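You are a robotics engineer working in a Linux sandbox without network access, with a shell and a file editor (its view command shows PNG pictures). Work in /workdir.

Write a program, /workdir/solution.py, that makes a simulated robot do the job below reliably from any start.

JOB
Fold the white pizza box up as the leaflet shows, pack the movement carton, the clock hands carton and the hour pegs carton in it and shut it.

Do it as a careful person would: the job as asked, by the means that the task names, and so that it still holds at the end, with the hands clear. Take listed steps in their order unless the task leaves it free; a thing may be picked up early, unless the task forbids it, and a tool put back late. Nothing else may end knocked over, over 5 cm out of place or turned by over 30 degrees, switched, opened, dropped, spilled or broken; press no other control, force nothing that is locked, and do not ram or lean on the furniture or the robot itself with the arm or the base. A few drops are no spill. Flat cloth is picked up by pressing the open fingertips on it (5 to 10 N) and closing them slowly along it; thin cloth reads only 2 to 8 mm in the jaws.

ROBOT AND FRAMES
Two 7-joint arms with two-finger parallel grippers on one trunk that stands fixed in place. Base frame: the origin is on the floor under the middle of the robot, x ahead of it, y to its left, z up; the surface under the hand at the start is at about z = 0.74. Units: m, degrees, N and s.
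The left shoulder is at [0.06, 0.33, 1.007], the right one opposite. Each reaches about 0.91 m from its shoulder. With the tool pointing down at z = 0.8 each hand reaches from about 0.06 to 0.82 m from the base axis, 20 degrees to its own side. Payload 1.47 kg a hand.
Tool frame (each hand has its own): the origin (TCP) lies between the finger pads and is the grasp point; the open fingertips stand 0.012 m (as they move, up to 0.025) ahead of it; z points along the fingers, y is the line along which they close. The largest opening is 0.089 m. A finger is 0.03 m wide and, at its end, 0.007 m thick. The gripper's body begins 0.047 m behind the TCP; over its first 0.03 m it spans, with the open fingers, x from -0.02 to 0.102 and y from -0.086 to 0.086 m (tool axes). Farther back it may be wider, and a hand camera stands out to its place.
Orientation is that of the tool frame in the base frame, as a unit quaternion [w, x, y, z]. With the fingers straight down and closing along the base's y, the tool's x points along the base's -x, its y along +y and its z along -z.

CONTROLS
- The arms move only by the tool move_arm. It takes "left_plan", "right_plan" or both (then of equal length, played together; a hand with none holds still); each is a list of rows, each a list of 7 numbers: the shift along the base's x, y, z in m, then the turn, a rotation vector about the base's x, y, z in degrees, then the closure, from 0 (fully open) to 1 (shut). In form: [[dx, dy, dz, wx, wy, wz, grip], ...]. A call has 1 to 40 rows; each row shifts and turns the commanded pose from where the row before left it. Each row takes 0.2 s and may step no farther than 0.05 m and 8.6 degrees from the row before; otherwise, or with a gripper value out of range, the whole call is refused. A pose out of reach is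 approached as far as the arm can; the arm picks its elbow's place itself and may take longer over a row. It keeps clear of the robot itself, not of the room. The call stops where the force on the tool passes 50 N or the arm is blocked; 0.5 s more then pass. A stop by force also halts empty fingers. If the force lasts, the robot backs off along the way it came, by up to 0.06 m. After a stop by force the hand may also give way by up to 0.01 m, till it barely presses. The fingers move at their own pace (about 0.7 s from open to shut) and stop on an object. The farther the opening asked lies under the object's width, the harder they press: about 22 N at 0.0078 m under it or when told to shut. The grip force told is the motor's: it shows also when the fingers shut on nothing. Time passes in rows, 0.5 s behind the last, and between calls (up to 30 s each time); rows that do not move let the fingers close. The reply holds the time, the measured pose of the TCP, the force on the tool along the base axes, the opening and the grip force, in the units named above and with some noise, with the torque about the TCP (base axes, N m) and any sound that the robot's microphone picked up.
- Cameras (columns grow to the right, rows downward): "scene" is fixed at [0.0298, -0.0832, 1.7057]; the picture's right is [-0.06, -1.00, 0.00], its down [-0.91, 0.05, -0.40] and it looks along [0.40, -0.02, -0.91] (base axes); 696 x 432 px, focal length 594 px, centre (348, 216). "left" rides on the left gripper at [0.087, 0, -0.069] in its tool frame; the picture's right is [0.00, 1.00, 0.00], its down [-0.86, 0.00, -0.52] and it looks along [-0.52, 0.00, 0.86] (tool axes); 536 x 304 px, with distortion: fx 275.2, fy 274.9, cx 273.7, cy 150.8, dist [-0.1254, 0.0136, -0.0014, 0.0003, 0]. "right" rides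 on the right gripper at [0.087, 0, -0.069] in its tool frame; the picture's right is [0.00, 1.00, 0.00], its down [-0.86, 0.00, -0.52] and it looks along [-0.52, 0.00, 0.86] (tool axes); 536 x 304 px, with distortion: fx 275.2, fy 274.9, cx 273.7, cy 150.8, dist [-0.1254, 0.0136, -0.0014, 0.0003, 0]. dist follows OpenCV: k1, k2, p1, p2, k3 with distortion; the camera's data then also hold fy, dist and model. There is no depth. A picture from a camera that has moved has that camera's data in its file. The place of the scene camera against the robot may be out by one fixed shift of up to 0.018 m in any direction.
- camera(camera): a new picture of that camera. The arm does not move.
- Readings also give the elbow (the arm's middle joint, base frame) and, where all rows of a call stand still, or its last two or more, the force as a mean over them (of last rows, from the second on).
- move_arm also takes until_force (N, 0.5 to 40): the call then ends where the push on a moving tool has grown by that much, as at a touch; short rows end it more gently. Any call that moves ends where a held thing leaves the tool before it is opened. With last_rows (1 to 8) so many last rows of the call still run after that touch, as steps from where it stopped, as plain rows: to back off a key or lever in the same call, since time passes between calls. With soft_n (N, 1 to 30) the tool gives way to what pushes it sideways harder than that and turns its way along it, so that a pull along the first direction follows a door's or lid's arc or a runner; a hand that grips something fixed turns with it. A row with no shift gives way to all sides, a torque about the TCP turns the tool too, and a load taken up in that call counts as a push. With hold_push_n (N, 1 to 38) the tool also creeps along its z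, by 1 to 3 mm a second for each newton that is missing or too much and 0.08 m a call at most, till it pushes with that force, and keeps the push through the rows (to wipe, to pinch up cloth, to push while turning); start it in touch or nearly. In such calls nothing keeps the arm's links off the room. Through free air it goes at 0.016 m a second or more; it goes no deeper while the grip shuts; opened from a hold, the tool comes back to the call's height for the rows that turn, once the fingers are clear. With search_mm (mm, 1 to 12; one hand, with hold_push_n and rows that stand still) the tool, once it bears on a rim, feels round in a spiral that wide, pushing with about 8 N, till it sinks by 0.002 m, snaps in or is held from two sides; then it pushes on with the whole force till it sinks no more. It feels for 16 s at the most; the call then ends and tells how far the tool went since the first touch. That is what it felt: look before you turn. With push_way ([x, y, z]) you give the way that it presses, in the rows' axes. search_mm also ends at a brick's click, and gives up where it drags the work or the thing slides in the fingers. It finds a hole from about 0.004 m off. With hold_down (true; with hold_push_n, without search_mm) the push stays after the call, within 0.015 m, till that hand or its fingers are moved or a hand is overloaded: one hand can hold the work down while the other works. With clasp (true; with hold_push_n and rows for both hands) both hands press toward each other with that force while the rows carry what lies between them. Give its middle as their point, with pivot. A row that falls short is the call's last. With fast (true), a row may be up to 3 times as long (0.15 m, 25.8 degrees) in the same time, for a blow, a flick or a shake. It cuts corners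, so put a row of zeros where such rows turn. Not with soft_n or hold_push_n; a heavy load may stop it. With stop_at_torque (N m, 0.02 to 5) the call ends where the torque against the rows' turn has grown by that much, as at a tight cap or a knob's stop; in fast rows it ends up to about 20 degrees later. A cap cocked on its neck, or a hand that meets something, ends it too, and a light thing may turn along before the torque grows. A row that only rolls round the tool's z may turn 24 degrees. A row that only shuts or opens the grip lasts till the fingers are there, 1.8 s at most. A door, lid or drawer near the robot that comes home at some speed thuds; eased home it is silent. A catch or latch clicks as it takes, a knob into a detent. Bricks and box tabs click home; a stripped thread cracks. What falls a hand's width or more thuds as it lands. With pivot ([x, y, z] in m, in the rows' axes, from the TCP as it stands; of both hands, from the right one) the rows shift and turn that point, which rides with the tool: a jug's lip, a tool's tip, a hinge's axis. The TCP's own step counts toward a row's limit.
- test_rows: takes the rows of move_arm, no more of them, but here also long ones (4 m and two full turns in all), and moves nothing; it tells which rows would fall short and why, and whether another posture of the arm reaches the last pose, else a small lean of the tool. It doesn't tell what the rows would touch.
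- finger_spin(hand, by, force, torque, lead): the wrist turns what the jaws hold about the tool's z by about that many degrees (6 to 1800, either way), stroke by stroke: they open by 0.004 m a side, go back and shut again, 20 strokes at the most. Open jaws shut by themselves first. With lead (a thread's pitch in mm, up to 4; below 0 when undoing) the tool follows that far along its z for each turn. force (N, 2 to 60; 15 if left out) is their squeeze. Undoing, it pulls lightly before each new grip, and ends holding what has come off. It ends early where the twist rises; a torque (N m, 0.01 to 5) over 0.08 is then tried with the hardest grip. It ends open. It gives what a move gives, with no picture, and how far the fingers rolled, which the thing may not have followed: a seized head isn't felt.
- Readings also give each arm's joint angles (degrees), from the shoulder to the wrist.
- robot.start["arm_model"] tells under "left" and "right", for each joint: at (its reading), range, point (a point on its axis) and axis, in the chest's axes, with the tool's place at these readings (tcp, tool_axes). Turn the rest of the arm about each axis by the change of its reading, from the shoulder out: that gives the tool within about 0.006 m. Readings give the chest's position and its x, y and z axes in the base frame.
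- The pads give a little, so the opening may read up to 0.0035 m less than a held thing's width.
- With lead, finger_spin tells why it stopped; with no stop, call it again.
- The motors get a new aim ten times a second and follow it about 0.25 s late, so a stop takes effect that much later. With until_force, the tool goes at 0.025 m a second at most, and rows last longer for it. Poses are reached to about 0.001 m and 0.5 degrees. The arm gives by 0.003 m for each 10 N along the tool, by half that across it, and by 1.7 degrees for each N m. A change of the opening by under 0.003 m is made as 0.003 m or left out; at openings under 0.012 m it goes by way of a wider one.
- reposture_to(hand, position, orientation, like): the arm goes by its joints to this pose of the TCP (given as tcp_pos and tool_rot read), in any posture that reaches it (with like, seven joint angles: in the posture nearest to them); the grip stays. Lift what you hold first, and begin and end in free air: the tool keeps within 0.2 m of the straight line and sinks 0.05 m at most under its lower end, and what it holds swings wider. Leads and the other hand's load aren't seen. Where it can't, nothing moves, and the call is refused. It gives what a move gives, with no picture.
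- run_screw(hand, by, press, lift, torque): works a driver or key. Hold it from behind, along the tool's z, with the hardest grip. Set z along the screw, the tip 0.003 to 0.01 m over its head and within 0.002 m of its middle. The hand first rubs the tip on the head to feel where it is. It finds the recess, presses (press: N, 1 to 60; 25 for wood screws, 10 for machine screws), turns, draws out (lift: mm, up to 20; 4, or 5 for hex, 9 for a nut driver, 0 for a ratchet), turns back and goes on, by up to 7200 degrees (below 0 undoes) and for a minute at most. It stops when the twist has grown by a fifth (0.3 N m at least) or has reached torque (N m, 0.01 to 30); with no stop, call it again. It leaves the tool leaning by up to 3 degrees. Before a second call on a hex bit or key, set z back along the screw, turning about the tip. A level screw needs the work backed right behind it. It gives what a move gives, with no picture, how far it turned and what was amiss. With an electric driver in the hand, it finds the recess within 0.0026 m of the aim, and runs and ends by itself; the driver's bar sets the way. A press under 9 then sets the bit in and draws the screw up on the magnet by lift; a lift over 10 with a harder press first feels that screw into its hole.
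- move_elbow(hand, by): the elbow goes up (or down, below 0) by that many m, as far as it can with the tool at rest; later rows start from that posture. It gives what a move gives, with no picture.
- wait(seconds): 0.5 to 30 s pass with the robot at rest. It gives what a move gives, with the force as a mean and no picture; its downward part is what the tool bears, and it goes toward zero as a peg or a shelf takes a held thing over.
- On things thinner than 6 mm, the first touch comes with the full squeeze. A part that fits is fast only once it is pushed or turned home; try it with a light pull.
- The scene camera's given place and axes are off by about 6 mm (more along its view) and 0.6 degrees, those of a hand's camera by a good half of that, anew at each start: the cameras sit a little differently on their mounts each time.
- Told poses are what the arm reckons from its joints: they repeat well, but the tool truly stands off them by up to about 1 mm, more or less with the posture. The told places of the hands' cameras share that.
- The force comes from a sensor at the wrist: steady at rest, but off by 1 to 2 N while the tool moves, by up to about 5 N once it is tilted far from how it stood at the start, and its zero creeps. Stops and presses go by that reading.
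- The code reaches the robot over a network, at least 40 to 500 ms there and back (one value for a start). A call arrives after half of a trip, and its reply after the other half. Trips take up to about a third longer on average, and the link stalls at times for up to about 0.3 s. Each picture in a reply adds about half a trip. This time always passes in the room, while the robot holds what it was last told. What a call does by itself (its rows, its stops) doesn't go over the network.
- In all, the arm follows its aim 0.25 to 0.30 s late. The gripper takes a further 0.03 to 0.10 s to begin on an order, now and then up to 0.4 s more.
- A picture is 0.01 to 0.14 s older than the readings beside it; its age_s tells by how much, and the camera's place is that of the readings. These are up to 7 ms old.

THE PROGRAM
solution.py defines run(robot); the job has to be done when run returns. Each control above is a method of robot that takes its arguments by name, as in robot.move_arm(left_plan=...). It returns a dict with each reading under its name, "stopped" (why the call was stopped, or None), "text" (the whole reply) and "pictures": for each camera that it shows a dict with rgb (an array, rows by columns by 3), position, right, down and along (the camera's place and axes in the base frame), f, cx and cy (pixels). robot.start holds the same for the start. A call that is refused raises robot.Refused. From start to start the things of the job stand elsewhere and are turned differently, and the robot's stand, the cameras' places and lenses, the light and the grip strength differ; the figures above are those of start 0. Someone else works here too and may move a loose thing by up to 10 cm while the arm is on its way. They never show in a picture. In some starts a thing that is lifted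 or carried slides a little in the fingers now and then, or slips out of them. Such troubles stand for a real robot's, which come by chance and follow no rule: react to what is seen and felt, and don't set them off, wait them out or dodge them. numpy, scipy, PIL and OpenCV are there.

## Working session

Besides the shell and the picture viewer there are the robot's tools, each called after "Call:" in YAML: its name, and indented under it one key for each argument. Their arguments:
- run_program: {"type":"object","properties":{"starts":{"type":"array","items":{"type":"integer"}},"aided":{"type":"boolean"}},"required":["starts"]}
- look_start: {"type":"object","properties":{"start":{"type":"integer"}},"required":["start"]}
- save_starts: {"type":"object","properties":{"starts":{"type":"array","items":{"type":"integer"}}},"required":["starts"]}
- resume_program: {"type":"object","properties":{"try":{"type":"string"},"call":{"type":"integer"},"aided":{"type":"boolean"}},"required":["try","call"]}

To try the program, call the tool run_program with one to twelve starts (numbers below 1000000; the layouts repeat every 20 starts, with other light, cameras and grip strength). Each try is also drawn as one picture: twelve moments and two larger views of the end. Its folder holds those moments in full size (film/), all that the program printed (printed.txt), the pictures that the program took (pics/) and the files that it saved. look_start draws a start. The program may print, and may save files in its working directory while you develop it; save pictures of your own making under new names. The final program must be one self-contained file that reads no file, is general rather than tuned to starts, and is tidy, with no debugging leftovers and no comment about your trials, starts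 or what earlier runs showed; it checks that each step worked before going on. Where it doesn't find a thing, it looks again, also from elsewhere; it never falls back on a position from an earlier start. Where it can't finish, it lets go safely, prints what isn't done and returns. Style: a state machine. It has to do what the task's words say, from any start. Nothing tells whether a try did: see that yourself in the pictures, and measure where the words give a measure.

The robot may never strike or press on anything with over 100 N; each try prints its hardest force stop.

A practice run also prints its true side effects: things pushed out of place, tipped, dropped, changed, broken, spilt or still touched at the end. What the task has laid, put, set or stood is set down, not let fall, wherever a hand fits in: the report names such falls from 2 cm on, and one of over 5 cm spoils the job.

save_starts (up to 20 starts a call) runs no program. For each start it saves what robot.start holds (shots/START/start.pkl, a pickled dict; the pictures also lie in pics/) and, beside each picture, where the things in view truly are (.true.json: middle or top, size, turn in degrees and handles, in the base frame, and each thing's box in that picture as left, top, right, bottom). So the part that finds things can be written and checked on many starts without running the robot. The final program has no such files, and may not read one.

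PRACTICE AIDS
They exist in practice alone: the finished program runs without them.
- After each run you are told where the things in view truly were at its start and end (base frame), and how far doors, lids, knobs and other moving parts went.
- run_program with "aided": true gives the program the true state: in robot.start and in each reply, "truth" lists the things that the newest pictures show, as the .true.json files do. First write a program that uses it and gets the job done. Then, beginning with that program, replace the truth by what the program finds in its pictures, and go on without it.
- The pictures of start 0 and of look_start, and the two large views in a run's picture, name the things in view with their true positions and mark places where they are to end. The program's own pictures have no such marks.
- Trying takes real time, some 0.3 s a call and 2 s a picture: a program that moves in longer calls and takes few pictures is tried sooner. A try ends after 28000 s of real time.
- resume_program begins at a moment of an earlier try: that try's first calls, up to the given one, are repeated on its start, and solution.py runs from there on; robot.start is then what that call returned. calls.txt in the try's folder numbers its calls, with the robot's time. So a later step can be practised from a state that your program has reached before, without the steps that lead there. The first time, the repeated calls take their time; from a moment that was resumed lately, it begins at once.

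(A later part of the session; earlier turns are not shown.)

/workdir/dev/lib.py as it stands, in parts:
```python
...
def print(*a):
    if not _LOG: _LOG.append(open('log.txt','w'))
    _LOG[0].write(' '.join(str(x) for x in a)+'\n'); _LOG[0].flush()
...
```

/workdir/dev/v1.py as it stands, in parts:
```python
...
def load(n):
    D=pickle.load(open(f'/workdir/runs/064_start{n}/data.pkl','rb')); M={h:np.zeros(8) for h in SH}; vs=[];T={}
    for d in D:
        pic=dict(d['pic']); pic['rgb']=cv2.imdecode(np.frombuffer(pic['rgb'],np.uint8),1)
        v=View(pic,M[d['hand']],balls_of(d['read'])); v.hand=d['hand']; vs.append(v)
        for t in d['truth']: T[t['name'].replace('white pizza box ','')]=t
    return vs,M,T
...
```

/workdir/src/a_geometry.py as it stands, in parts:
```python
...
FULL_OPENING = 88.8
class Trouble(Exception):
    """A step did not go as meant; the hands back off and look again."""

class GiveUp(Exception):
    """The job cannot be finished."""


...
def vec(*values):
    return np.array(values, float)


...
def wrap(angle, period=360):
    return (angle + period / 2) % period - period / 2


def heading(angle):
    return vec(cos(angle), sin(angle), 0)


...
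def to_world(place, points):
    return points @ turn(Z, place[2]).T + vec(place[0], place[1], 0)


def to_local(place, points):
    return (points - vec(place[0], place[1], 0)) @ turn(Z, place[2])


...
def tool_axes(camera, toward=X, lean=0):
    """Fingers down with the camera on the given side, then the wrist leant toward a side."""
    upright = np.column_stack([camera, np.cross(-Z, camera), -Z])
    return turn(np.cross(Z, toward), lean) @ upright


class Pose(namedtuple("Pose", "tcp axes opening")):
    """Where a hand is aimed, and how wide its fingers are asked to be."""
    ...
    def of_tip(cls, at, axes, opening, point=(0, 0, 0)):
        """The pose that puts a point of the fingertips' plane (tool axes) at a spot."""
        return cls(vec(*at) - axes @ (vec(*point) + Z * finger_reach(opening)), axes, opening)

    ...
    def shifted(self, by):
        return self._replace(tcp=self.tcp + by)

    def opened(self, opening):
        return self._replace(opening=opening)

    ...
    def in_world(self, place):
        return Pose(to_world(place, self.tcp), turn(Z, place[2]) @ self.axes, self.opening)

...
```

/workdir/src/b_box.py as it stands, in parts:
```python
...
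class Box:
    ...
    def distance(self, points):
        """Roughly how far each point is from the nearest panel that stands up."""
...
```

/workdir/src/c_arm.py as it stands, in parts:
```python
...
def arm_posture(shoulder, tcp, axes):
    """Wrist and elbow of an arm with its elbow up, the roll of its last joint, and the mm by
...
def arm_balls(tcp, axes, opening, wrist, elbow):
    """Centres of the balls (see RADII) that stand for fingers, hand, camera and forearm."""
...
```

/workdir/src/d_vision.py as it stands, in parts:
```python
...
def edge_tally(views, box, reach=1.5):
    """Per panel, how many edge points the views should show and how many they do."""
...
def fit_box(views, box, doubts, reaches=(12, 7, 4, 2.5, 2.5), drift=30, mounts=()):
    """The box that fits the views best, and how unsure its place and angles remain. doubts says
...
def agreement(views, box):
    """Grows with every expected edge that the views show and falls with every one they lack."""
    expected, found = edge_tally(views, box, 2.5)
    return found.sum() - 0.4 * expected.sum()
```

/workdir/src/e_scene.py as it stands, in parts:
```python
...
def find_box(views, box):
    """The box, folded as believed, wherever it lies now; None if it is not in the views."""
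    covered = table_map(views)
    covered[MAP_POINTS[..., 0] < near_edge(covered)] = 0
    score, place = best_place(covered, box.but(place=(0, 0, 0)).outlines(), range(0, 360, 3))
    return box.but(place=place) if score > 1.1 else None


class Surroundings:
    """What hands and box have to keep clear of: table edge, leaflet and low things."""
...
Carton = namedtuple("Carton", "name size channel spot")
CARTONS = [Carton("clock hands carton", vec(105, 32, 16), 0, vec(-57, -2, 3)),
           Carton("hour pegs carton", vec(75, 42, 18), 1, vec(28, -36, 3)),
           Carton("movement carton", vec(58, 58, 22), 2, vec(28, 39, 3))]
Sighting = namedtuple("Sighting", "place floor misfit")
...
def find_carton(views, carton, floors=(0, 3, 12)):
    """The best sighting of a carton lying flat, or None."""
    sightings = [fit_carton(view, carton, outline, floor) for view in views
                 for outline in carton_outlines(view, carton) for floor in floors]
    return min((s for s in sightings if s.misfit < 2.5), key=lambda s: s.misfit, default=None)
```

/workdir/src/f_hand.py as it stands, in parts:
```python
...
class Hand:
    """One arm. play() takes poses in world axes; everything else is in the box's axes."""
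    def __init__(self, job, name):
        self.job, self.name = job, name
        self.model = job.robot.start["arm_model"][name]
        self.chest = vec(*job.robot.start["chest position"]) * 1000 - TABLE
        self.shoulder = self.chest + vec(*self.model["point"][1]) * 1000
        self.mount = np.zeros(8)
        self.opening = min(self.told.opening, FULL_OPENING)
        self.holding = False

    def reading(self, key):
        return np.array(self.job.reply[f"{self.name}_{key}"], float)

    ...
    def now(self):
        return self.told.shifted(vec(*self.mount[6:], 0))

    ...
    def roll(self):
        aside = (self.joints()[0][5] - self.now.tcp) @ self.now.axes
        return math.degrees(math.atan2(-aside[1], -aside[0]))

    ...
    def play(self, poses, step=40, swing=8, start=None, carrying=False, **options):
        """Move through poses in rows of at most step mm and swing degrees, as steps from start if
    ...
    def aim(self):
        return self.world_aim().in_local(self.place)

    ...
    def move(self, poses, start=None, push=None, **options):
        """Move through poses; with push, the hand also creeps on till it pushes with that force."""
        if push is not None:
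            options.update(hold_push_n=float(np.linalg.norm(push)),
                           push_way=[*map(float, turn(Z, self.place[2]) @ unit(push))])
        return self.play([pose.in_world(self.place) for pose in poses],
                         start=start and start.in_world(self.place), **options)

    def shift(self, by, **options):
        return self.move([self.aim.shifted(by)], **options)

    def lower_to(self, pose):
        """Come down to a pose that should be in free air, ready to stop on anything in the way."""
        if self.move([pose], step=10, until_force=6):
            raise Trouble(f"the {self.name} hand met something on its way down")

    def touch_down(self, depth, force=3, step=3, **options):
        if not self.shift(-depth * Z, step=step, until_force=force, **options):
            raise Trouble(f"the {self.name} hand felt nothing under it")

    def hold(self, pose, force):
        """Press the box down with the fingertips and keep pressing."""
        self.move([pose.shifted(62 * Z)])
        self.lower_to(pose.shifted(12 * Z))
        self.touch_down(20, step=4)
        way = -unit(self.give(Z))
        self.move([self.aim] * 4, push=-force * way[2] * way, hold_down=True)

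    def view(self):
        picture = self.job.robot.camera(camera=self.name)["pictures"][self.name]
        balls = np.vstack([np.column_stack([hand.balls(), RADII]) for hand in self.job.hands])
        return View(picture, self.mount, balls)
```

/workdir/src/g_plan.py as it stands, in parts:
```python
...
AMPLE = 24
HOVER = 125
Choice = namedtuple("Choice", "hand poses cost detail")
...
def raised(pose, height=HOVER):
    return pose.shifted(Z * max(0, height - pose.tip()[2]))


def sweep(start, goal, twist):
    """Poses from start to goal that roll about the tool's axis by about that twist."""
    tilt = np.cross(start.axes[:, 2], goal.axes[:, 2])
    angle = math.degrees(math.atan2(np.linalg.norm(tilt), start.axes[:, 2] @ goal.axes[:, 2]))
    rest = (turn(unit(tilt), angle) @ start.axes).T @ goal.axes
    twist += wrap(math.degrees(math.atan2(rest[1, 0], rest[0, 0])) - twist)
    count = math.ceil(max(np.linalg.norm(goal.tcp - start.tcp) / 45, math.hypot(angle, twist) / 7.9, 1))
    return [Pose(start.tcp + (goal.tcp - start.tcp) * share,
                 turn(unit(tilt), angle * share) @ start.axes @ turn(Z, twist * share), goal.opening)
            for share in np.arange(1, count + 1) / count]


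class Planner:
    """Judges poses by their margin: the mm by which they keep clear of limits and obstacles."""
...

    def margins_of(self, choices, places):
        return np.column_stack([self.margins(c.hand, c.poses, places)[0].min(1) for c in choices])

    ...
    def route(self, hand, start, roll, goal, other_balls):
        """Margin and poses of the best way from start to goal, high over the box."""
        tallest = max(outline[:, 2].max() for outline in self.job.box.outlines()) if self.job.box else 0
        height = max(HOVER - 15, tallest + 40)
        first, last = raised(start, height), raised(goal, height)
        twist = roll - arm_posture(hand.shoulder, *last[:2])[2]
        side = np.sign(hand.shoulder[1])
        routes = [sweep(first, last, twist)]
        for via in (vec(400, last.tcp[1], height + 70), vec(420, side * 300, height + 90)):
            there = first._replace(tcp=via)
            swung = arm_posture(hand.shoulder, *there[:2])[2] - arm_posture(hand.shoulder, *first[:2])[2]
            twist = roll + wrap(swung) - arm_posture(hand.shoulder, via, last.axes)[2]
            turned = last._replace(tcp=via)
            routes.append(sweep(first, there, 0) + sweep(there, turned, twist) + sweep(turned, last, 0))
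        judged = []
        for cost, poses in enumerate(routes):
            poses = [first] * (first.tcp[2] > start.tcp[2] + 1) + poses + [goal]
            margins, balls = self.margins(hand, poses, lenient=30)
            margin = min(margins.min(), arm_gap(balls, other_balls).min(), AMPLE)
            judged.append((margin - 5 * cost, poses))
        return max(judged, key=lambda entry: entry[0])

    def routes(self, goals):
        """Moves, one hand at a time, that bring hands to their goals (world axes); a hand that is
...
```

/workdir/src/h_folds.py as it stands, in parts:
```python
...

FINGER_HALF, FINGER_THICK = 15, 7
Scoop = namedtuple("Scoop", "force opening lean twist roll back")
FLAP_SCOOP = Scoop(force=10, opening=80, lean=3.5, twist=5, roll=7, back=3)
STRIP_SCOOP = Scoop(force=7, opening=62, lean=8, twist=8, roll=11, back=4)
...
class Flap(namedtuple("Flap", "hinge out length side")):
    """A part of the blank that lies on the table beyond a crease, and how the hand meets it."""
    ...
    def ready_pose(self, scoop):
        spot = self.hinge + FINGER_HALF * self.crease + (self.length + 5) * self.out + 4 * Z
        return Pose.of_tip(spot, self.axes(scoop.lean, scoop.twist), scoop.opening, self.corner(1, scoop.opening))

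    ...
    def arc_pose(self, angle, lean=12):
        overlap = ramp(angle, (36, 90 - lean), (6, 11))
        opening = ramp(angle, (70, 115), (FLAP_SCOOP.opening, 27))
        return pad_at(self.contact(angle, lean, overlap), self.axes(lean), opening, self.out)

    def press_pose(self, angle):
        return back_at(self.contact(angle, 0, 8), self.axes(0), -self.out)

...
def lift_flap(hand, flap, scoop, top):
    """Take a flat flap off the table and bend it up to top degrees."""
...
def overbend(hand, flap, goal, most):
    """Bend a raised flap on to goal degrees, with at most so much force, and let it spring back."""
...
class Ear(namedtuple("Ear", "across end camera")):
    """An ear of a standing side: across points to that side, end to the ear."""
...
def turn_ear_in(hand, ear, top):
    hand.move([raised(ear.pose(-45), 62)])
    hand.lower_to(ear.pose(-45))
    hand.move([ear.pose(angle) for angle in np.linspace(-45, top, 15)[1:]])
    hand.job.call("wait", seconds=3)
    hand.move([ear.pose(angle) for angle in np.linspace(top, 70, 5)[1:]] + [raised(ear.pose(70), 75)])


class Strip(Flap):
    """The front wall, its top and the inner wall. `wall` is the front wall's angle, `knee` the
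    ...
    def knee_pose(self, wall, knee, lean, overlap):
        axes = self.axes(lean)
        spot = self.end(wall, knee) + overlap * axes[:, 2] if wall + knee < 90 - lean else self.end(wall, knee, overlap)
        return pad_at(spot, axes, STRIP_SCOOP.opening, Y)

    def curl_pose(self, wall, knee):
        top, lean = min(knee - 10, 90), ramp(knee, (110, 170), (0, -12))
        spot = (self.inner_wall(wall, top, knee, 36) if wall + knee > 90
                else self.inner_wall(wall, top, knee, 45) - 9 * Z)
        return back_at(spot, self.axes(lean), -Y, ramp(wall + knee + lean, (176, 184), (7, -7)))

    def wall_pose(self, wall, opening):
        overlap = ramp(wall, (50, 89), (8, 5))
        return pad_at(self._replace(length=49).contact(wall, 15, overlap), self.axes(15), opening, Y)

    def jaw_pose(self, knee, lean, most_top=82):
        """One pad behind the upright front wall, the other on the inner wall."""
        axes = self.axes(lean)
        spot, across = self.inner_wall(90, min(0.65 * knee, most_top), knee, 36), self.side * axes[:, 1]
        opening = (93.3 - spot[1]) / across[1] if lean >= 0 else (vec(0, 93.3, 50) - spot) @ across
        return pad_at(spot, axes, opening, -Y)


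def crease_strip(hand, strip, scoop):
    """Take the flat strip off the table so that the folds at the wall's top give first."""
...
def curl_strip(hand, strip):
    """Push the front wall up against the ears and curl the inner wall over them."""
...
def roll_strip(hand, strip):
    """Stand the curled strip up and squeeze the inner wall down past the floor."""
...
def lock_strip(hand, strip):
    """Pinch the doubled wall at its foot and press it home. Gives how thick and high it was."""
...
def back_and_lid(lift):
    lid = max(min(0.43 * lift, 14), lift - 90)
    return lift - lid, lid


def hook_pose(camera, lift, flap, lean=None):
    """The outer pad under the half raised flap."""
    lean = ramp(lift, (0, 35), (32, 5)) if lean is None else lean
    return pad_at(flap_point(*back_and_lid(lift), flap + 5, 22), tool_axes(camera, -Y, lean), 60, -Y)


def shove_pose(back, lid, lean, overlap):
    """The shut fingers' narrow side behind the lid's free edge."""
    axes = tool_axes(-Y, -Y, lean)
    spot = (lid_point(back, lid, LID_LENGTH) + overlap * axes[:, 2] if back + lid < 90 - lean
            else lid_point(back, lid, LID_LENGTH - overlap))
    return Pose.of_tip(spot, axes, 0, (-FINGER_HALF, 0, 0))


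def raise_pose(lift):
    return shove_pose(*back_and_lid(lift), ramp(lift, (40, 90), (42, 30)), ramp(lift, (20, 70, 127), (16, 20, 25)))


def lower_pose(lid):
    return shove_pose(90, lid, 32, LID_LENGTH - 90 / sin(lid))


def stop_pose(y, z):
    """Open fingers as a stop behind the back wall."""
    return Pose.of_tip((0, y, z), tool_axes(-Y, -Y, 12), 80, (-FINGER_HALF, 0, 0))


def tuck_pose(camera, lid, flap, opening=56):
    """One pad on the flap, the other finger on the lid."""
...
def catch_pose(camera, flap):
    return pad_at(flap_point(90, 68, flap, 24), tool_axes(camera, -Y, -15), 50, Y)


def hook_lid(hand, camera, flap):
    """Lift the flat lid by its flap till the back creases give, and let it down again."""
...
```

```bash
cd /workdir; cat > src/i_job.py <<'EOF'
# ---------------------------------------------------------------- both hands at the box

class Job:
    """The robot, and all that is believed about the things on the table."""

    def __init__(self, robot):
        self.robot, self.reply = robot, robot.start
        self.box = self.around = None
        self.guesses = [{}]
        self.cartons = {}
        self.hands = [Hand(self, "left"), Hand(self, "right")]
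        self.planner = Planner(self)

    def call(self, method, **arguments):
        self.reply = getattr(self.robot, method)(**arguments)
        return self.reply

    def rest_pose(self, hand):
        return Pose.of_tip((330, 500 * hand.side, 220), tool_axes(heading(32 * hand.side)), 0)

    def fly(self, goals):
        for hand, poses in self.planner.routes(goals):
            hand.play(poses, step=48, swing=8.4)

    def high_views(self):
        views = []
        for x, camera in ((380, 200), (420, 20)):
            self.fly({hand: Pose.of_tip((x, 210 * hand.side, 310), tool_axes(heading(camera * hand.side)), 0)
                      for hand in self.hands})
            views += [hand.view() for hand in self.hands]
        return views

    def view_pose(self, hand, spot, camera):
        """A pose over a spot in the world, or as near as the arm gets; camera counts from the
        arm's own direction."""
        offset = (spot - hand.shoulder)[:2]
        bearing = math.degrees(math.atan2(offset[1], offset[0]))
        tip = (*(hand.shoulder + heading(bearing) * np.clip(np.linalg.norm(offset), 300, 640))[:2], spot[2])
        return Pose.of_tip(tip, tool_axes(heading(bearing + camera)), 0)

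    def look(self, *hands):
        """Bring the belief about the box up to date from where these hands are."""
        views = [hand.view() for hand in hands]
        box = read_box(views, self.box, self.guesses)
        if box is None:
            raise Lost("the box is not where it was")
        self.box = box
        return views

    def find_again(self):
        views = self.high_views()
        box = find_box(views, self.box)
        self.box = box and read_box(views, box, self.guesses) or self.box

    def slide_box(self, place):
        """Press on the card with open fingers and slide the box to a place."""
        choices = [Choice(hand, [Pose.of_tip((0, y, 3), tool_axes(camera, toward, lean), 80)], lean / 4, None)
                   for hand in self.hands for y in (-40, -120, -180) for camera in (X, Y, -X, -Y)
                   for toward, lean in ((X, 0), (camera, 20), (-camera, 20))]
        choices = [c for c in choices if self.is_free(c.poses[0], [self.box])]
        margins = self.planner.margins_of(choices, np.array([self.box.place, place])).min(0)
        hand, (pose,), *_ = choices[np.argmax(margins.clip(max=AMPLE) - [c.cost for c in choices])]
        self.fly({other: self.rest_pose(other) for other in self.hands if other is not hand})
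        self.fly({hand: withdrawn(pose).in_world(self.box.place)})
        self.look(hand)
        hand.come_down_on(pose)
        hand.move([hand.aim] * 2, push=-10 * Z)
        start, change = hand.aim, place - self.box.place
        change[2] = wrap(change[2])
        hand.play([start.in_world(self.box.place + share * change) for share in np.linspace(0, 1, 6)[1:]],
                  step=12, swing=4, hold_push_n=10, push_way=[0, 0, -1])
        self.box = self.box.but(place=place)
        hand.move([withdrawn(pose)])

    def is_free(self, pose, boxes):
        """Whether a hand at a pose in box axes keeps off all that stands up and all that is packed."""
        balls = arm_balls(*pose, pose.tcp, pose.tcp)[:HAND]
        packed = [carton for carton in CARTONS if carton.name in self.cartons and is_packed(self, carton)]
        return (all((box.but(place=(0, 0, 0)).distance(balls) - RADII[:HAND]).min() > 0 for box in boxes)
                and not (packed and pose.tip()[1] > -95))

    def works(self, ways, poses_of):
        """Each hand with each way to do a piece of work."""
        return [Choice(hand, [raised(poses[0]), *poses], 0, way)
                for way in ways for poses in [poses_of(way)] for hand in self.hands]

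    def holds(self, spots, passing):
        """Each way to hold the box down at one of the spots while creases pass these angles."""
        boxes = [self.box] + [self.box.but(angles) for angles in passing]
        choices = []
        for (rank, spot), way, lean, side in itertools.product(enumerate(spots), range(0, 360, 30), (12, 24, 35), (1, -1)):
            pose = Pose.of_tip((*spot, 3), tool_axes(heading(way + 90 * side), heading(way), lean), 0)
            if self.is_free(pose, boxes):
                choices += [Choice(hand, [withdrawn(pose), pose], lean / 8 + rank / 2, None) for hand in self.hands]
        return choices

    def arrange(self, works, holds):
        """Plan a piece of work, and slide the box to where it can be done."""
        plan = self.planner.best(works, holds)
        if plan.margin < -15:
            raise Trouble("there is no room to work")
        if plan.place is not self.box.place:
            self.slide_box(plan.place)
        return plan

    def prepare(self, works, holds, force):
        """Hold the box down with one hand and bring the other over its work."""
        plan = self.arrange(works, holds)
        self.fly({choice.hand: choice.poses[0].in_world(self.box.place) for choice in (plan.hold, plan.work)})
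        self.look(*self.hands)
        if np.linalg.norm((self.box.place - plan.place)[:2]) > 25:
            raise Trouble("the box has moved")
        plan.hold.hand.hold(plan.hold.poses[1], force)
        self.look(plan.work.hand)
        return plan.work.hand, plan.work.detail

    def let_go(self):
        for hand in self.hands:
            if hand.holding:
                hand.play([withdrawn(hand.now.opened(0))])

    def back_off(self):
        """Take both hands straight up out of whatever they were doing."""
        for hand in sorted(self.hands, key=lambda hand: hand.holding):
            pose = hand.now.opened(hand.opening)
            if hand.opening < hand.now.opening - 2:
                pose = pose.opened(min(hand.now.opening + 12, FULL_OPENING))
                hand.play([pose] * 3)
            hand.play([withdrawn(pose) if hand.holding else raised(pose)], step=15)


# ---------------------------------------------------------------- the steps
#
# Each step does its work, looks at the result and says whether it is good. It may be entered
# again at any time, and then goes on from what it sees.

def spread(name, low, high):
    return [{name: angle} for angle in range(low, high + 1, 4)]


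def survey(job):
    """Find the blank and all around it, and calibrate the hand cameras on the blank's outline."""
    job.box = job.around = None
    for hand in job.hands:
        hand.mount[:] = 0
    views = job.high_views()
    job.box = find_box(views, Box((0, 0, 0)))
    if job.box is None:
        return False
    job.around = Surroundings(views, job.box)
    for camera in (90, -90):
        job.fly({hand: job.view_pose(hand, to_world(job.box.place, vec(0, y, 150)), camera * hand.side)
                 for hand, y in zip(job.hands, (120, -240))})
        views += [hand.view() for hand in job.hands]
    job.box = fit_box(views, job.box, {}, (14, 10, 7, 4, 2.5, 2.5), mounts=[hand.mount for hand in job.hands])[0]
    job.around = Surroundings(views[:4], job.box)
    for carton in CARTONS:
        sighting = find_carton(views, carton, (12,))
        if sighting:
            job.cartons[carton.name] = sighting
    return all(share_seen([view], job.box) > 0.6 for view in views)


def raise_flap(job, name, hinge, out, length, spots, goal, most):
    """Crease a side, a wing or the lid's flap till it rests at about the goal angle."""
    def poses(flap):
        return [flap.ready_pose(FLAP_SCOOP), flap.arc_pose(50), flap.arc_pose(100), flap.press_pose(15),
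                flap.press_pose(150 if most else 80)]

    job.guesses = spread(name, 0, 120)
    hand, flap = job.prepare(job.works([Flap(hinge, out, length, side) for side in (1, -1)], poses),
                             job.holds(spots, [{name: angle} for angle in (60, 100, 125, 155)]), 30)
    bent = 100
    if job.box.angles[name] < 25:
        lift_flap(hand, flap, FLAP_SCOOP._replace(force=8 + 2 * job.tries), bent)
        hand.move([raised(flap.press_pose(15))])
        job.look(hand)
    for _ in range(3):
        if not 25 < job.box.angles[name] < goal - 4:
            break
        bent = overbend(hand, flap, min(bent + (goal - job.box.angles[name]) / SET_SHARE, 168), most)
        hand.move([raised(flap.press_pose(15))])
        job.look(hand)
    return job.box.angles[name] > goal - 7


def raise_side(job, side, out):
    spots = [(x * out[0], y) for y in (0, 35, -35) for x in (0, -20, -40)]
    return raise_flap(job, f"{side} side", 96.5 * out, out, 49.1, spots, 90, 30)


def raise_wing(job, side, out):
    spots = [(x * out[0], y) for y in (-215, -180) for x in (-35, 0)]
    return raise_flap(job, f"{side} wing", 92 * out - 247 * Y, out, 39.4, spots, 95, 15)


def raise_lid_flap(job):
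    return raise_flap(job, "flap", -314 * Y, -Y, 40, [(0, -200), (0, -175), (0, -155)], 45, 15)


def fold_ear(job, name, across, end):
    job.guesses = spread(name, 0, 120)
    spots = [(x * across[0], y * end[1]) for x, y in ((0, -20), (0, -50), (-40, -50))]
    hand, ear = job.prepare(
        job.works([Ear(across, end, camera) for camera in (X, Y, -X, -Y)],
                  lambda ear: [ear.pose(angle) for angle in (-45, 20, 90, 155)]),
        job.holds(spots, [{name: angle} for angle in (90, 125, 155)]), 18)
    if job.box.angles[name] < 78:
        turn_ear_in(hand, ear, 150 + 5 * job.tries)
        hand.move([raised(ear.pose(45))])
        job.look(hand)
    return job.box.angles[name] > 74


def strip_angles(wall, top, inner):
    return {"front wall": wall, "wall top": top, "inner wall": inner}


def fold_front_wall(job):
    """Raise the front wall, roll the inner wall over the ears and lock its tabs in the floor."""
    def poses(strip):
        return [strip.ready_pose(STRIP_SCOOP), strip.knee_pose(88, 48, 0, 12), strip.curl_pose(89, 174),
                strip.wall_pose(46, 67), strip.jaw_pose(90, 15), strip.jaw_pose(180, -12, 72)]

    def knee():
        return job.box.angles["wall top"] + job.box.angles["inner wall"]

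    def look():
        hand.move([Pose.of_tip((0, 130, 150), strip.axes(0), hand.opening)])
        job.look(hand)

    job.guesses = ([strip_angles(0, 0, 0), strip_angles(89, 92, 87), strip_angles(89, 70, 104)]
                   + [strip_angles(wall, knee * 0.6, knee * 0.4) for wall in range(10, 91, 8) for knee in range(0, 151, 15)])
    hand, strip = job.prepare(job.works([Strip(91.5 * Y, Y, 101.1, side) for side in (-1, 1)], poses),
                              job.holds([(0, -55), (35, -50), (-35, -50)], []), 30)
    if job.box.angles["front wall"] < 25:
        crease_strip(hand, strip, STRIP_SCOOP._replace(force=5 + 2 * job.tries))
        look()
    if job.box.angles["front wall"] > 25 and knee() < 65:
        curl_strip(hand, strip)
        look()
    if 65 <= knee() < 155:
        roll_strip(hand, strip)
        look()
    if knee() < 155:
        return False
    thickness, height = lock_strip(hand, strip)
    look()
    return thickness < 13 and height < 52.5 and job.box.angles["front wall"] > 85


def is_packed(job, carton):
    x, y, yaw = job.cartons[carton.name].place
    off = to_local(carton.spot, to_local(job.box.place, vec(x, y, 0)))
    askew = wrap(yaw - job.box.place[2] - carton.spot[2], 90 if carton.size[0] == carton.size[1] else 180)
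    return abs(off[0]) < 12 and abs(off[1]) < 7 and abs(askew) < 10


def grip_pose(carton, place, height, spare):
    return Pose.of_tip((*place[:2], height), tool_axes(heading(place[2])), carton.size[1] + spare)


def pack(job, carton):
    """Take a carton from where it lies and set it down at its spot in the box."""
    def quarters(place):
        return [place + vec(0, 0, angle) for angle in range(0, 360, 90 if carton.size[0] == carton.size[1] else 180)]

    job.guesses = [{}]
    if carton.name not in job.cartons:
        sighting = find_carton(job.high_views(), carton)
        if sighting is None:
            return False
        job.cartons[carton.name] = sighting
    picks = [Choice(hand, [grip_pose(carton, place, height, 16) for height in (HOVER, 12)], 0, place)
             for hand in job.hands for place in quarters(job.cartons[carton.name].place)]
    pick = max(picks, key=lambda pick: job.planner.reach(pick.hand, pick.poses))
    hand = pick.hand
    plan = job.arrange([Choice(hand, [grip_pose(carton, spot, height, 12) for height in (HOVER, 5)], 0, spot)
                        for spot in quarters(carton.spot)], [])
    job.fly({other: job.rest_pose(other) for other in job.hands if other is not hand})
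    job.fly({hand: plan.work.poses[0].in_world(job.box.place)})
    job.look(hand)
    job.fly({hand: pick.poses[0]})
    views = [hand.view()]

    def sight(floors):
        sighting = find_carton(views, carton, floors)
        if sighting is None:
            job.cartons.pop(carton.name, None)
            raise Trouble(f"the {carton.name} is not where it was")
        job.cartons[carton.name] = sighting
        return min(quarters(sighting.place), key=lambda place: abs(wrap(place[2] - pick.detail[2])))

    place = sight((0, 12))
    hand.play([grip_pose(carton, place, height, 16) for height in (HOVER, 60)])
    if not hand.play([grip_pose(carton, place, -4, 16)], step=4, until_force=3) or hand.now.tip()[2] > 17:
        raise Trouble(f"the fingers did not get down beside the {carton.name}")
    floor = hand.now.tip()[2]
    place = sight((floor,))
    grip = grip_pose(carton, place, floor + 2.5, -3)
    hand.play([grip.opened(carton.size[1] + 16)] + [grip] * 4)
    if abs(hand.now.opening - carton.size[1]) > 5 or hand.reading("grasp_force") < 4:
        raise Trouble(f"the fingers missed the {carton.name}")
    over = grip_pose(carton, plan.work.detail, 68, -3)
    goal = over.in_world(job.box.place)
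    del job.cartons[carton.name]
    hand.play([raised(grip, 68)] + sweep(raised(grip, 68), goal, hand.roll() - arm_posture(hand.shoulder, *goal[:2])[2]),
              carrying=True)
    hand.move([over.shifted(-48 * Z)], step=8, until_force=3, carrying=True)
    hand.shift(-22 * Z, step=3, until_force=2, carrying=True)
    if hand.pose.tip()[2] > 16:
        raise Trouble(f"the {carton.name} came down on something")
    hand.move([hand.aim.opened(carton.size[1] + 12)] * 3)
    hand.move([raised(hand.aim)])
    views = job.look(hand)
    sight((3,))
    return is_packed(job, carton)


def floor_holds(job):
    """Ways to hold the packed box down by its floor, between the cartons."""
    return [Choice(job.hands[0], [withdrawn(pose), pose], cost, None)
            for camera, cost in ((Y, 0), (X, 4), (-X, 4))
            for pose in [Pose.of_tip((-22, 55, 3), tool_axes(camera, Y, 18), 0)]]


def lid_guesses():
    return [{"back wall": back, "lid": lid} for back in range(0, 91, 5) for lid in (0, 8)]


def crease_back_wall(job):
    job.guesses = lid_guesses()
    flap = job.box.angles["flap"]
    works = job.works((X, -X), lambda camera: [hook_pose(camera, lift, flap) for lift in (0, 35, 70, 100)])
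    hand, camera = job.prepare(works, floor_holds(job), 14)
    if job.box.angles["back wall"] < 20:
        hook_lid(hand, camera, flap)
        job.look(hand)
    return job.box.angles["back wall"] > 20


def shut_lid(job):
    """One hand pushes the lid over and then backs the box; the other tucks the flap in."""
    front, back = job.hands
    job.guesses = lid_guesses()
    ready = Pose.of_tip((0, -380, 170), tool_axes(-Y, -Y, 42), 0)
    job.prepare([Choice(back, [ready, raise_pose(24), raise_pose(127), stop_pose(-94, 7)], 0, None)], floor_holds(job), 14)
    lift = job.box.angles["back wall"] - 10
    back.move([shove_pose(*back_and_lid(lift), 42, -25)])
    back.move([raise_pose(lift)], step=20)
    back.move([raise_pose(angle) for angle in np.linspace(lift, 127, 22)[1:]])
    front.shift(vec(0, 22, 68), step=20)
    job.box = job.box.but({"back wall": 90, "lid": 35})
    job.guesses = spread("lid", 24, 84)
    park = Pose.of_tip((0, 200, 200), tool_axes(X, Y, 15), 50)
    front.move(sweep(front.aim, park, 0))
    job.look(front)
    back.move([lower_pose(lid) for lid in np.linspace(37, 68, 12)[1:]], step=10)
    job.look(front)
    flap = job.box.angles["flap"]
    front.move([catch_pose(X, flap).shifted(25 * Z)])
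    front.move([catch_pose(X, flap + 5)], step=6)
    back.shift(vec(0, -20, 20), step=10)
    back.move([stop_pose(-135, 80), stop_pose(-118, 8)])
    back.move([stop_pose(-94, 7)], step=5)
    stations = np.array([(68, flap + 3), (70.5, 78), (73, 100), (75, 120), (80, 118)])
    front.move([tuck_pose(X, *between) for a, b in zip(stations, stations[1:]) for between in np.linspace(a, b, 5)[1:]])
    front.shift(vec(0, 16, 3), step=4)
    front.shift(60 * Z, step=10)
    front.move([Pose.of_tip((0, 55, height), tool_axes(X), 0) for height in (150, 88)])
    front.move([Pose.of_tip((0, 60, 52), tool_axes(X), 0)], step=4)
    job.call("wait", seconds=3)
    front.shift(120 * Z, step=20)
    back.shift(vec(0, -40, 60))
    job.box = job.box.but({"back wall": 88, "lid": 92, "flap": 88})
    job.guesses = spread("lid", 60, 96)
    job.look(front)
    return job.box.angles["back wall"] + job.box.angles["lid"] > 176


# ---------------------------------------------------------------- the state machine

State = namedtuple("State", "name step arguments")
SIDES, ENDS = (("near", -X), ("far", X)), (("front", Y), ("back", -Y))
STATES = [
    State("find the things", survey, ()),
    *(State(f"raise the {side} side", raise_side, (side, out)) for side, out in SIDES),
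    *(State(f"turn in the {side} {end} ear", fold_ear, (f"{side} {end} ear", across, way))
      for end, way in ENDS for side, across in SIDES),
    State("fold and lock the front wall", fold_front_wall, ()),
    *(State(f"raise the {side} wing", raise_wing, (side, out)) for side, out in SIDES),
    State("raise the lid's flap", raise_lid_flap, ()),
    *(State(f"pack the {carton.name}", pack, (carton,)) for carton in CARTONS),
    State("crease the back wall", crease_back_wall, ()),
    State("shut the lid", shut_lid, ()),
]
MOST_TRIES = 5


def attempt(job, state):
    """Run a state once. True if it reached its goal; either way the hands end off the box."""
    try:
        done = state.step(job, *state.arguments)
        job.let_go()
        return done
    except (Trouble, job.robot.Refused) as trouble:
        print(f"{state.name}: {trouble}")
        job.back_off()
        if isinstance(trouble, Lost):
            job.find_again()
        return False


def run(robot):
    job = Job(robot)
    index, job.tries = 0, 1
    while index < len(STATES) and job.tries <= MOST_TRIES:
        if attempt(job, STATES[index]):
            index, job.tries = index + 1, 1
        else:
            job.tries += 1
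    job.fly({hand: job.rest_pose(hand) for hand in job.hands})
    if index < len(STATES):
        print("Not done:", ", ".join(state.name for state in STATES[index:]))
    else:
        print("The box is folded, packed and shut.")
EOF
python3 - <<'EOF'
import re
def sub(f,a,b):
    s=open(f).read(); assert a in s,(f,a); open(f,'w').write(s.replace(a,b,1))
sub('/workdir/src/a_geometry.py','''class GiveUp(Exception):
    """The job cannot be finished."""''','''class Lost(Trouble):
    """The box is not where it was believed to be."""''')
sub('/workdir/src/f_hand.py','''        self.mount = np.zeros(8)
''','''        self.side = np.sign(self.shoulder[1])
        self.mount = np.zeros(8)
''')
sub('/workdir/src/f_hand.py','''    def hold(self, pose, force):
        """Press the box down with the fingertips and keep pressing."""
        self.move([pose.shifted(62 * Z)])
        self.lower_to(pose.shifted(12 * Z))
        self.touch_down(20, step=4)
''','''    def come_down_on(self, pose):
        self.move([withdrawn(pose, 65)])
        self.lower_to(withdrawn(pose, 16))
        self.touch_down(20, step=4)

    def hold(self, pose, force):
        """Press the box down with the fingertips and keep pressing."""
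        self.come_down_on(pose)
''')
sub('/workdir/src/g_plan.py','''

def sweep(''','''

def withdrawn(pose, height=HOVER):
    """A pose drawn back along the fingers till their tips are that high."""
    return pose.shifted(pose.axes[:, 2] / pose.axes[2, 2] * max(0, height - pose.tip()[2]))


def sweep(''')
sub('/workdir/src/g_plan.py','''    def margins_of(''','''    def reach(self, hand, poses):
        """The margin of poses in world axes, whatever lies on the table."""
        tcps, axes, _ = map(np.array, zip(*poses))
        return arm_posture(hand.shoulder, tcps, axes)[3].min()

    def margins_of(''')
sub('/workdir/src/g_plan.py','''        side = np.sign(hand.shoulder[1])
''','')
sub('/workdir/src/g_plan.py','side * 300','hand.side * 300')
sub('/workdir/src/h_folds.py','''FINGER_HALF, FINGER_THICK = 15, 7
''','''FINGER_HALF, FINGER_THICK = 15, 7
SET_SHARE = 0.64  # the share of a further bend that a crease keeps
''')
sub('/workdir/src/e_scene.py','''CARTONS = [Carton("clock hands carton", vec(105, 32, 16), 0, vec(-57, -2, 3)),
           Carton("hour pegs carton", vec(75, 42, 18), 1, vec(28, -36, 3)),
           Carton("movement carton", vec(58, 58, 22), 2, vec(28, 39, 3))]''','''CARTONS = [Carton("clock hands carton", vec(105, 32, 16), 0, vec(-57, -4, 90)),
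           Carton("hour pegs carton", vec(75, 42, 18), 1, vec(28, -38, 0)),
           Carton("movement carton", vec(58, 58, 22), 2, vec(30, 28, 90))]''')
s=open('/workdir/src/d_vision.py').read()
s=s.rstrip()+'''


def share_seen(views, box):
    expected, found = edge_tally(views, box, 2.5)
    return found.sum() / max(expected.sum(), 30)


def read_box(views, box, guesses):
    """The box as the views show it, near where it was and with its creases as they were or as
    in one of the guesses; None if they do not show it there."""
    doubts = {name: 2 for name, angle in box.angles.items() if angle} | dict.fromkeys(guesses[0], 8)
    for reaches in ((10, 6, 3), (28, 18, 10, 6, 3)):
        placed = fit_box(views, box, {}, reaches)[0]
        likely = sorted((placed.but(guess) for guess in [{}, *guesses]), key=lambda guess: -agreement(views, guess))
        fits = [fit_box(views, guess, doubts, (5, 3, 2.5))[0] for guess in likely[:3]]
        best = max(fits, key=lambda fit: agreement(views, fit))
        if share_seen(views, best) > 0.55:
            return best
    return None


'''
open('/workdir/src/d_vision.py','w').write(s)
EOF
cat shots/0/pics/000_scene.true.json | python3 -c "
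import json,sys
d=json.load(sys.stdin); print(type(d)); 
for t in (d if isinstance(d,list) else d['things']): print(json.dumps(t)[:330])"
```

```text
<class 'dict'>
{"name": "white pizza box", "centre": [0.423, -0.136, 0.741], "size": [0.193, 0.183, 0.003], "yaw": -174.0, "tilt": 0, "foot_top_z": [0.74, 0.743], "box": [317, 176, 440, 293]}
{"name": "movement carton", "centre": [0.559, 0.179, 0.763], "size": [0.058, 0.058, 0.022], "yaw": 100.0, "tilt": 0, "foot_top_z": [0.752, 0.774], "box": [177, 146, 216, 185]}
{"name": "white pizza box inside", "top": [0.423, -0.138, 0.743], "size": [0.166, 0.146], "yaw": -174.0}
{"name": "clock hands carton", "centre": [0.475, 0.163, 0.76], "size": [0.105, 0.032, 0.016], "yaw": 100.0, "tilt": 0, "foot_top_z": [0.752, 0.768], "box": [171, 192, 235, 224]}
{"name": "hour pegs carton", "centre": [0.401, 0.15, 0.761], "size": [0.075, 0.042, 0.018], "yaw": 100.0, "tilt": 0, "foot_top_z": [0.752, 0.77], "box": [184, 229, 233, 265]}
{"name": "box folding leaflet", "centre": [0.672, -0.198, 0.873], "size": [0.42, 0.193, 0.265], "yaw": -84.0, "tilt": 0, "foot_top_z": [0.74, 1.005], "box": [271, 0, 521, 169]}
{"name": "white pizza box left side", "centre": [0.543, -0.123, 0.741], "moves": "turns", "axis": [0.11, -0.99, 0.0], "pivot": [0.519, -0.125, 0.741], "now": 0.0, "shut_open": [90.0, 0.0], "box": [314, 153, 415, 190]}
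{"name": "white pizza box left back ear", "centre": [0.556, -0.238, 0.741], "handles": [[0.549, -0.26, 0.741]], "moves": "turns", "axis": [-0.99, -0.11, 0.0], "pivot": [0.554, -0.21, 0.741], "now": 0.0, "shut_open": [90.0, 0.0], "box": [410, 151, 444, 175]}
{"name": "white pizza box back wall", "centre": [0.436, -0.252, 0.741], "moves": "turns", "axis": [-0.99, -0.11, 0.0], "pivot": [0.433, -0.227, 0.741], "now": -0.0, "shut_open": [90.0, 0.0], "box": [416, 172, 469, 276]}
{"name": "white pizza box left front ear", "centre": [0.53, -0.006, 0.741], "handles": [[0.518, 0.016, 0.741]], "moves": "turns", "axis": [0.99, 0.11, 0.0], "pivot": [0.534, -0.035, 0.741], "now": -0.0, "shut_open": [90.0, 0.0], "box": [283, 167, 318, 194]}
{"name": "order goods board", "centre": [0.48, 0.164, 0.746], "size": [0.14, 0.25, 0.012], "yaw": 100.0, "tilt": 0, "foot_top_z": [0.74, 0.752], "box": [157, 141, 255, 283]}
{"name": "white pizza box front wall", "centre": [0.41, -0.021, 0.741], "moves": "turns", "axis": [0.99, 0.11, 0.0], "pivot": [0.413, -0.045, 0.741], "now": -0.0, "shut_open": [90.0, 0.0], "box": [289, 190, 332, 298]}
{"name": "white pizza box left lid wing", "centre": [0.559, -0.353, 0.741], "handles": [[0.575, -0.362, 0.741]], "moves": "turns", "axis": [0.11, -0.99, 0.0], "pivot": [0.54, -0.352, 0.741], "now": 0.0, "shut_open": [90.0, 0.0], "box": [446, 143, 531, 173]}
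{"name": "white pizza box wall top", "centre": [0.407, 0.007, 0.741], "moves": "turns", "axis": [0.99, 0.11, 0.0], "pivot": [0.407, 0.003, 0.741], "now": -0.0, "shut_open": [90.0, 0.0], "box": [286, 196, 303, 297]}
{"name": "white pizza box lid", "centre": [0.449, -0.362, 0.741], "moves": "turns", "axis": [-0.99, -0.11, 0.0], "pivot": [0.439, -0.276, 0.741], "now": 0.0, "shut_open": [90.0, 0.0], "box": [444, 160, 566, 270]}
{"name": "white pizza box right side", "centre": [0.303, -0.15, 0.741], "moves": "turns", "axis": [-0.11, 0.99, 0.0], "pivot": [0.327, -0.147, 0.741], "now": 0.0, "shut_open": [90.0, 0.0], "box": [334, 276, 445, 321]}
```

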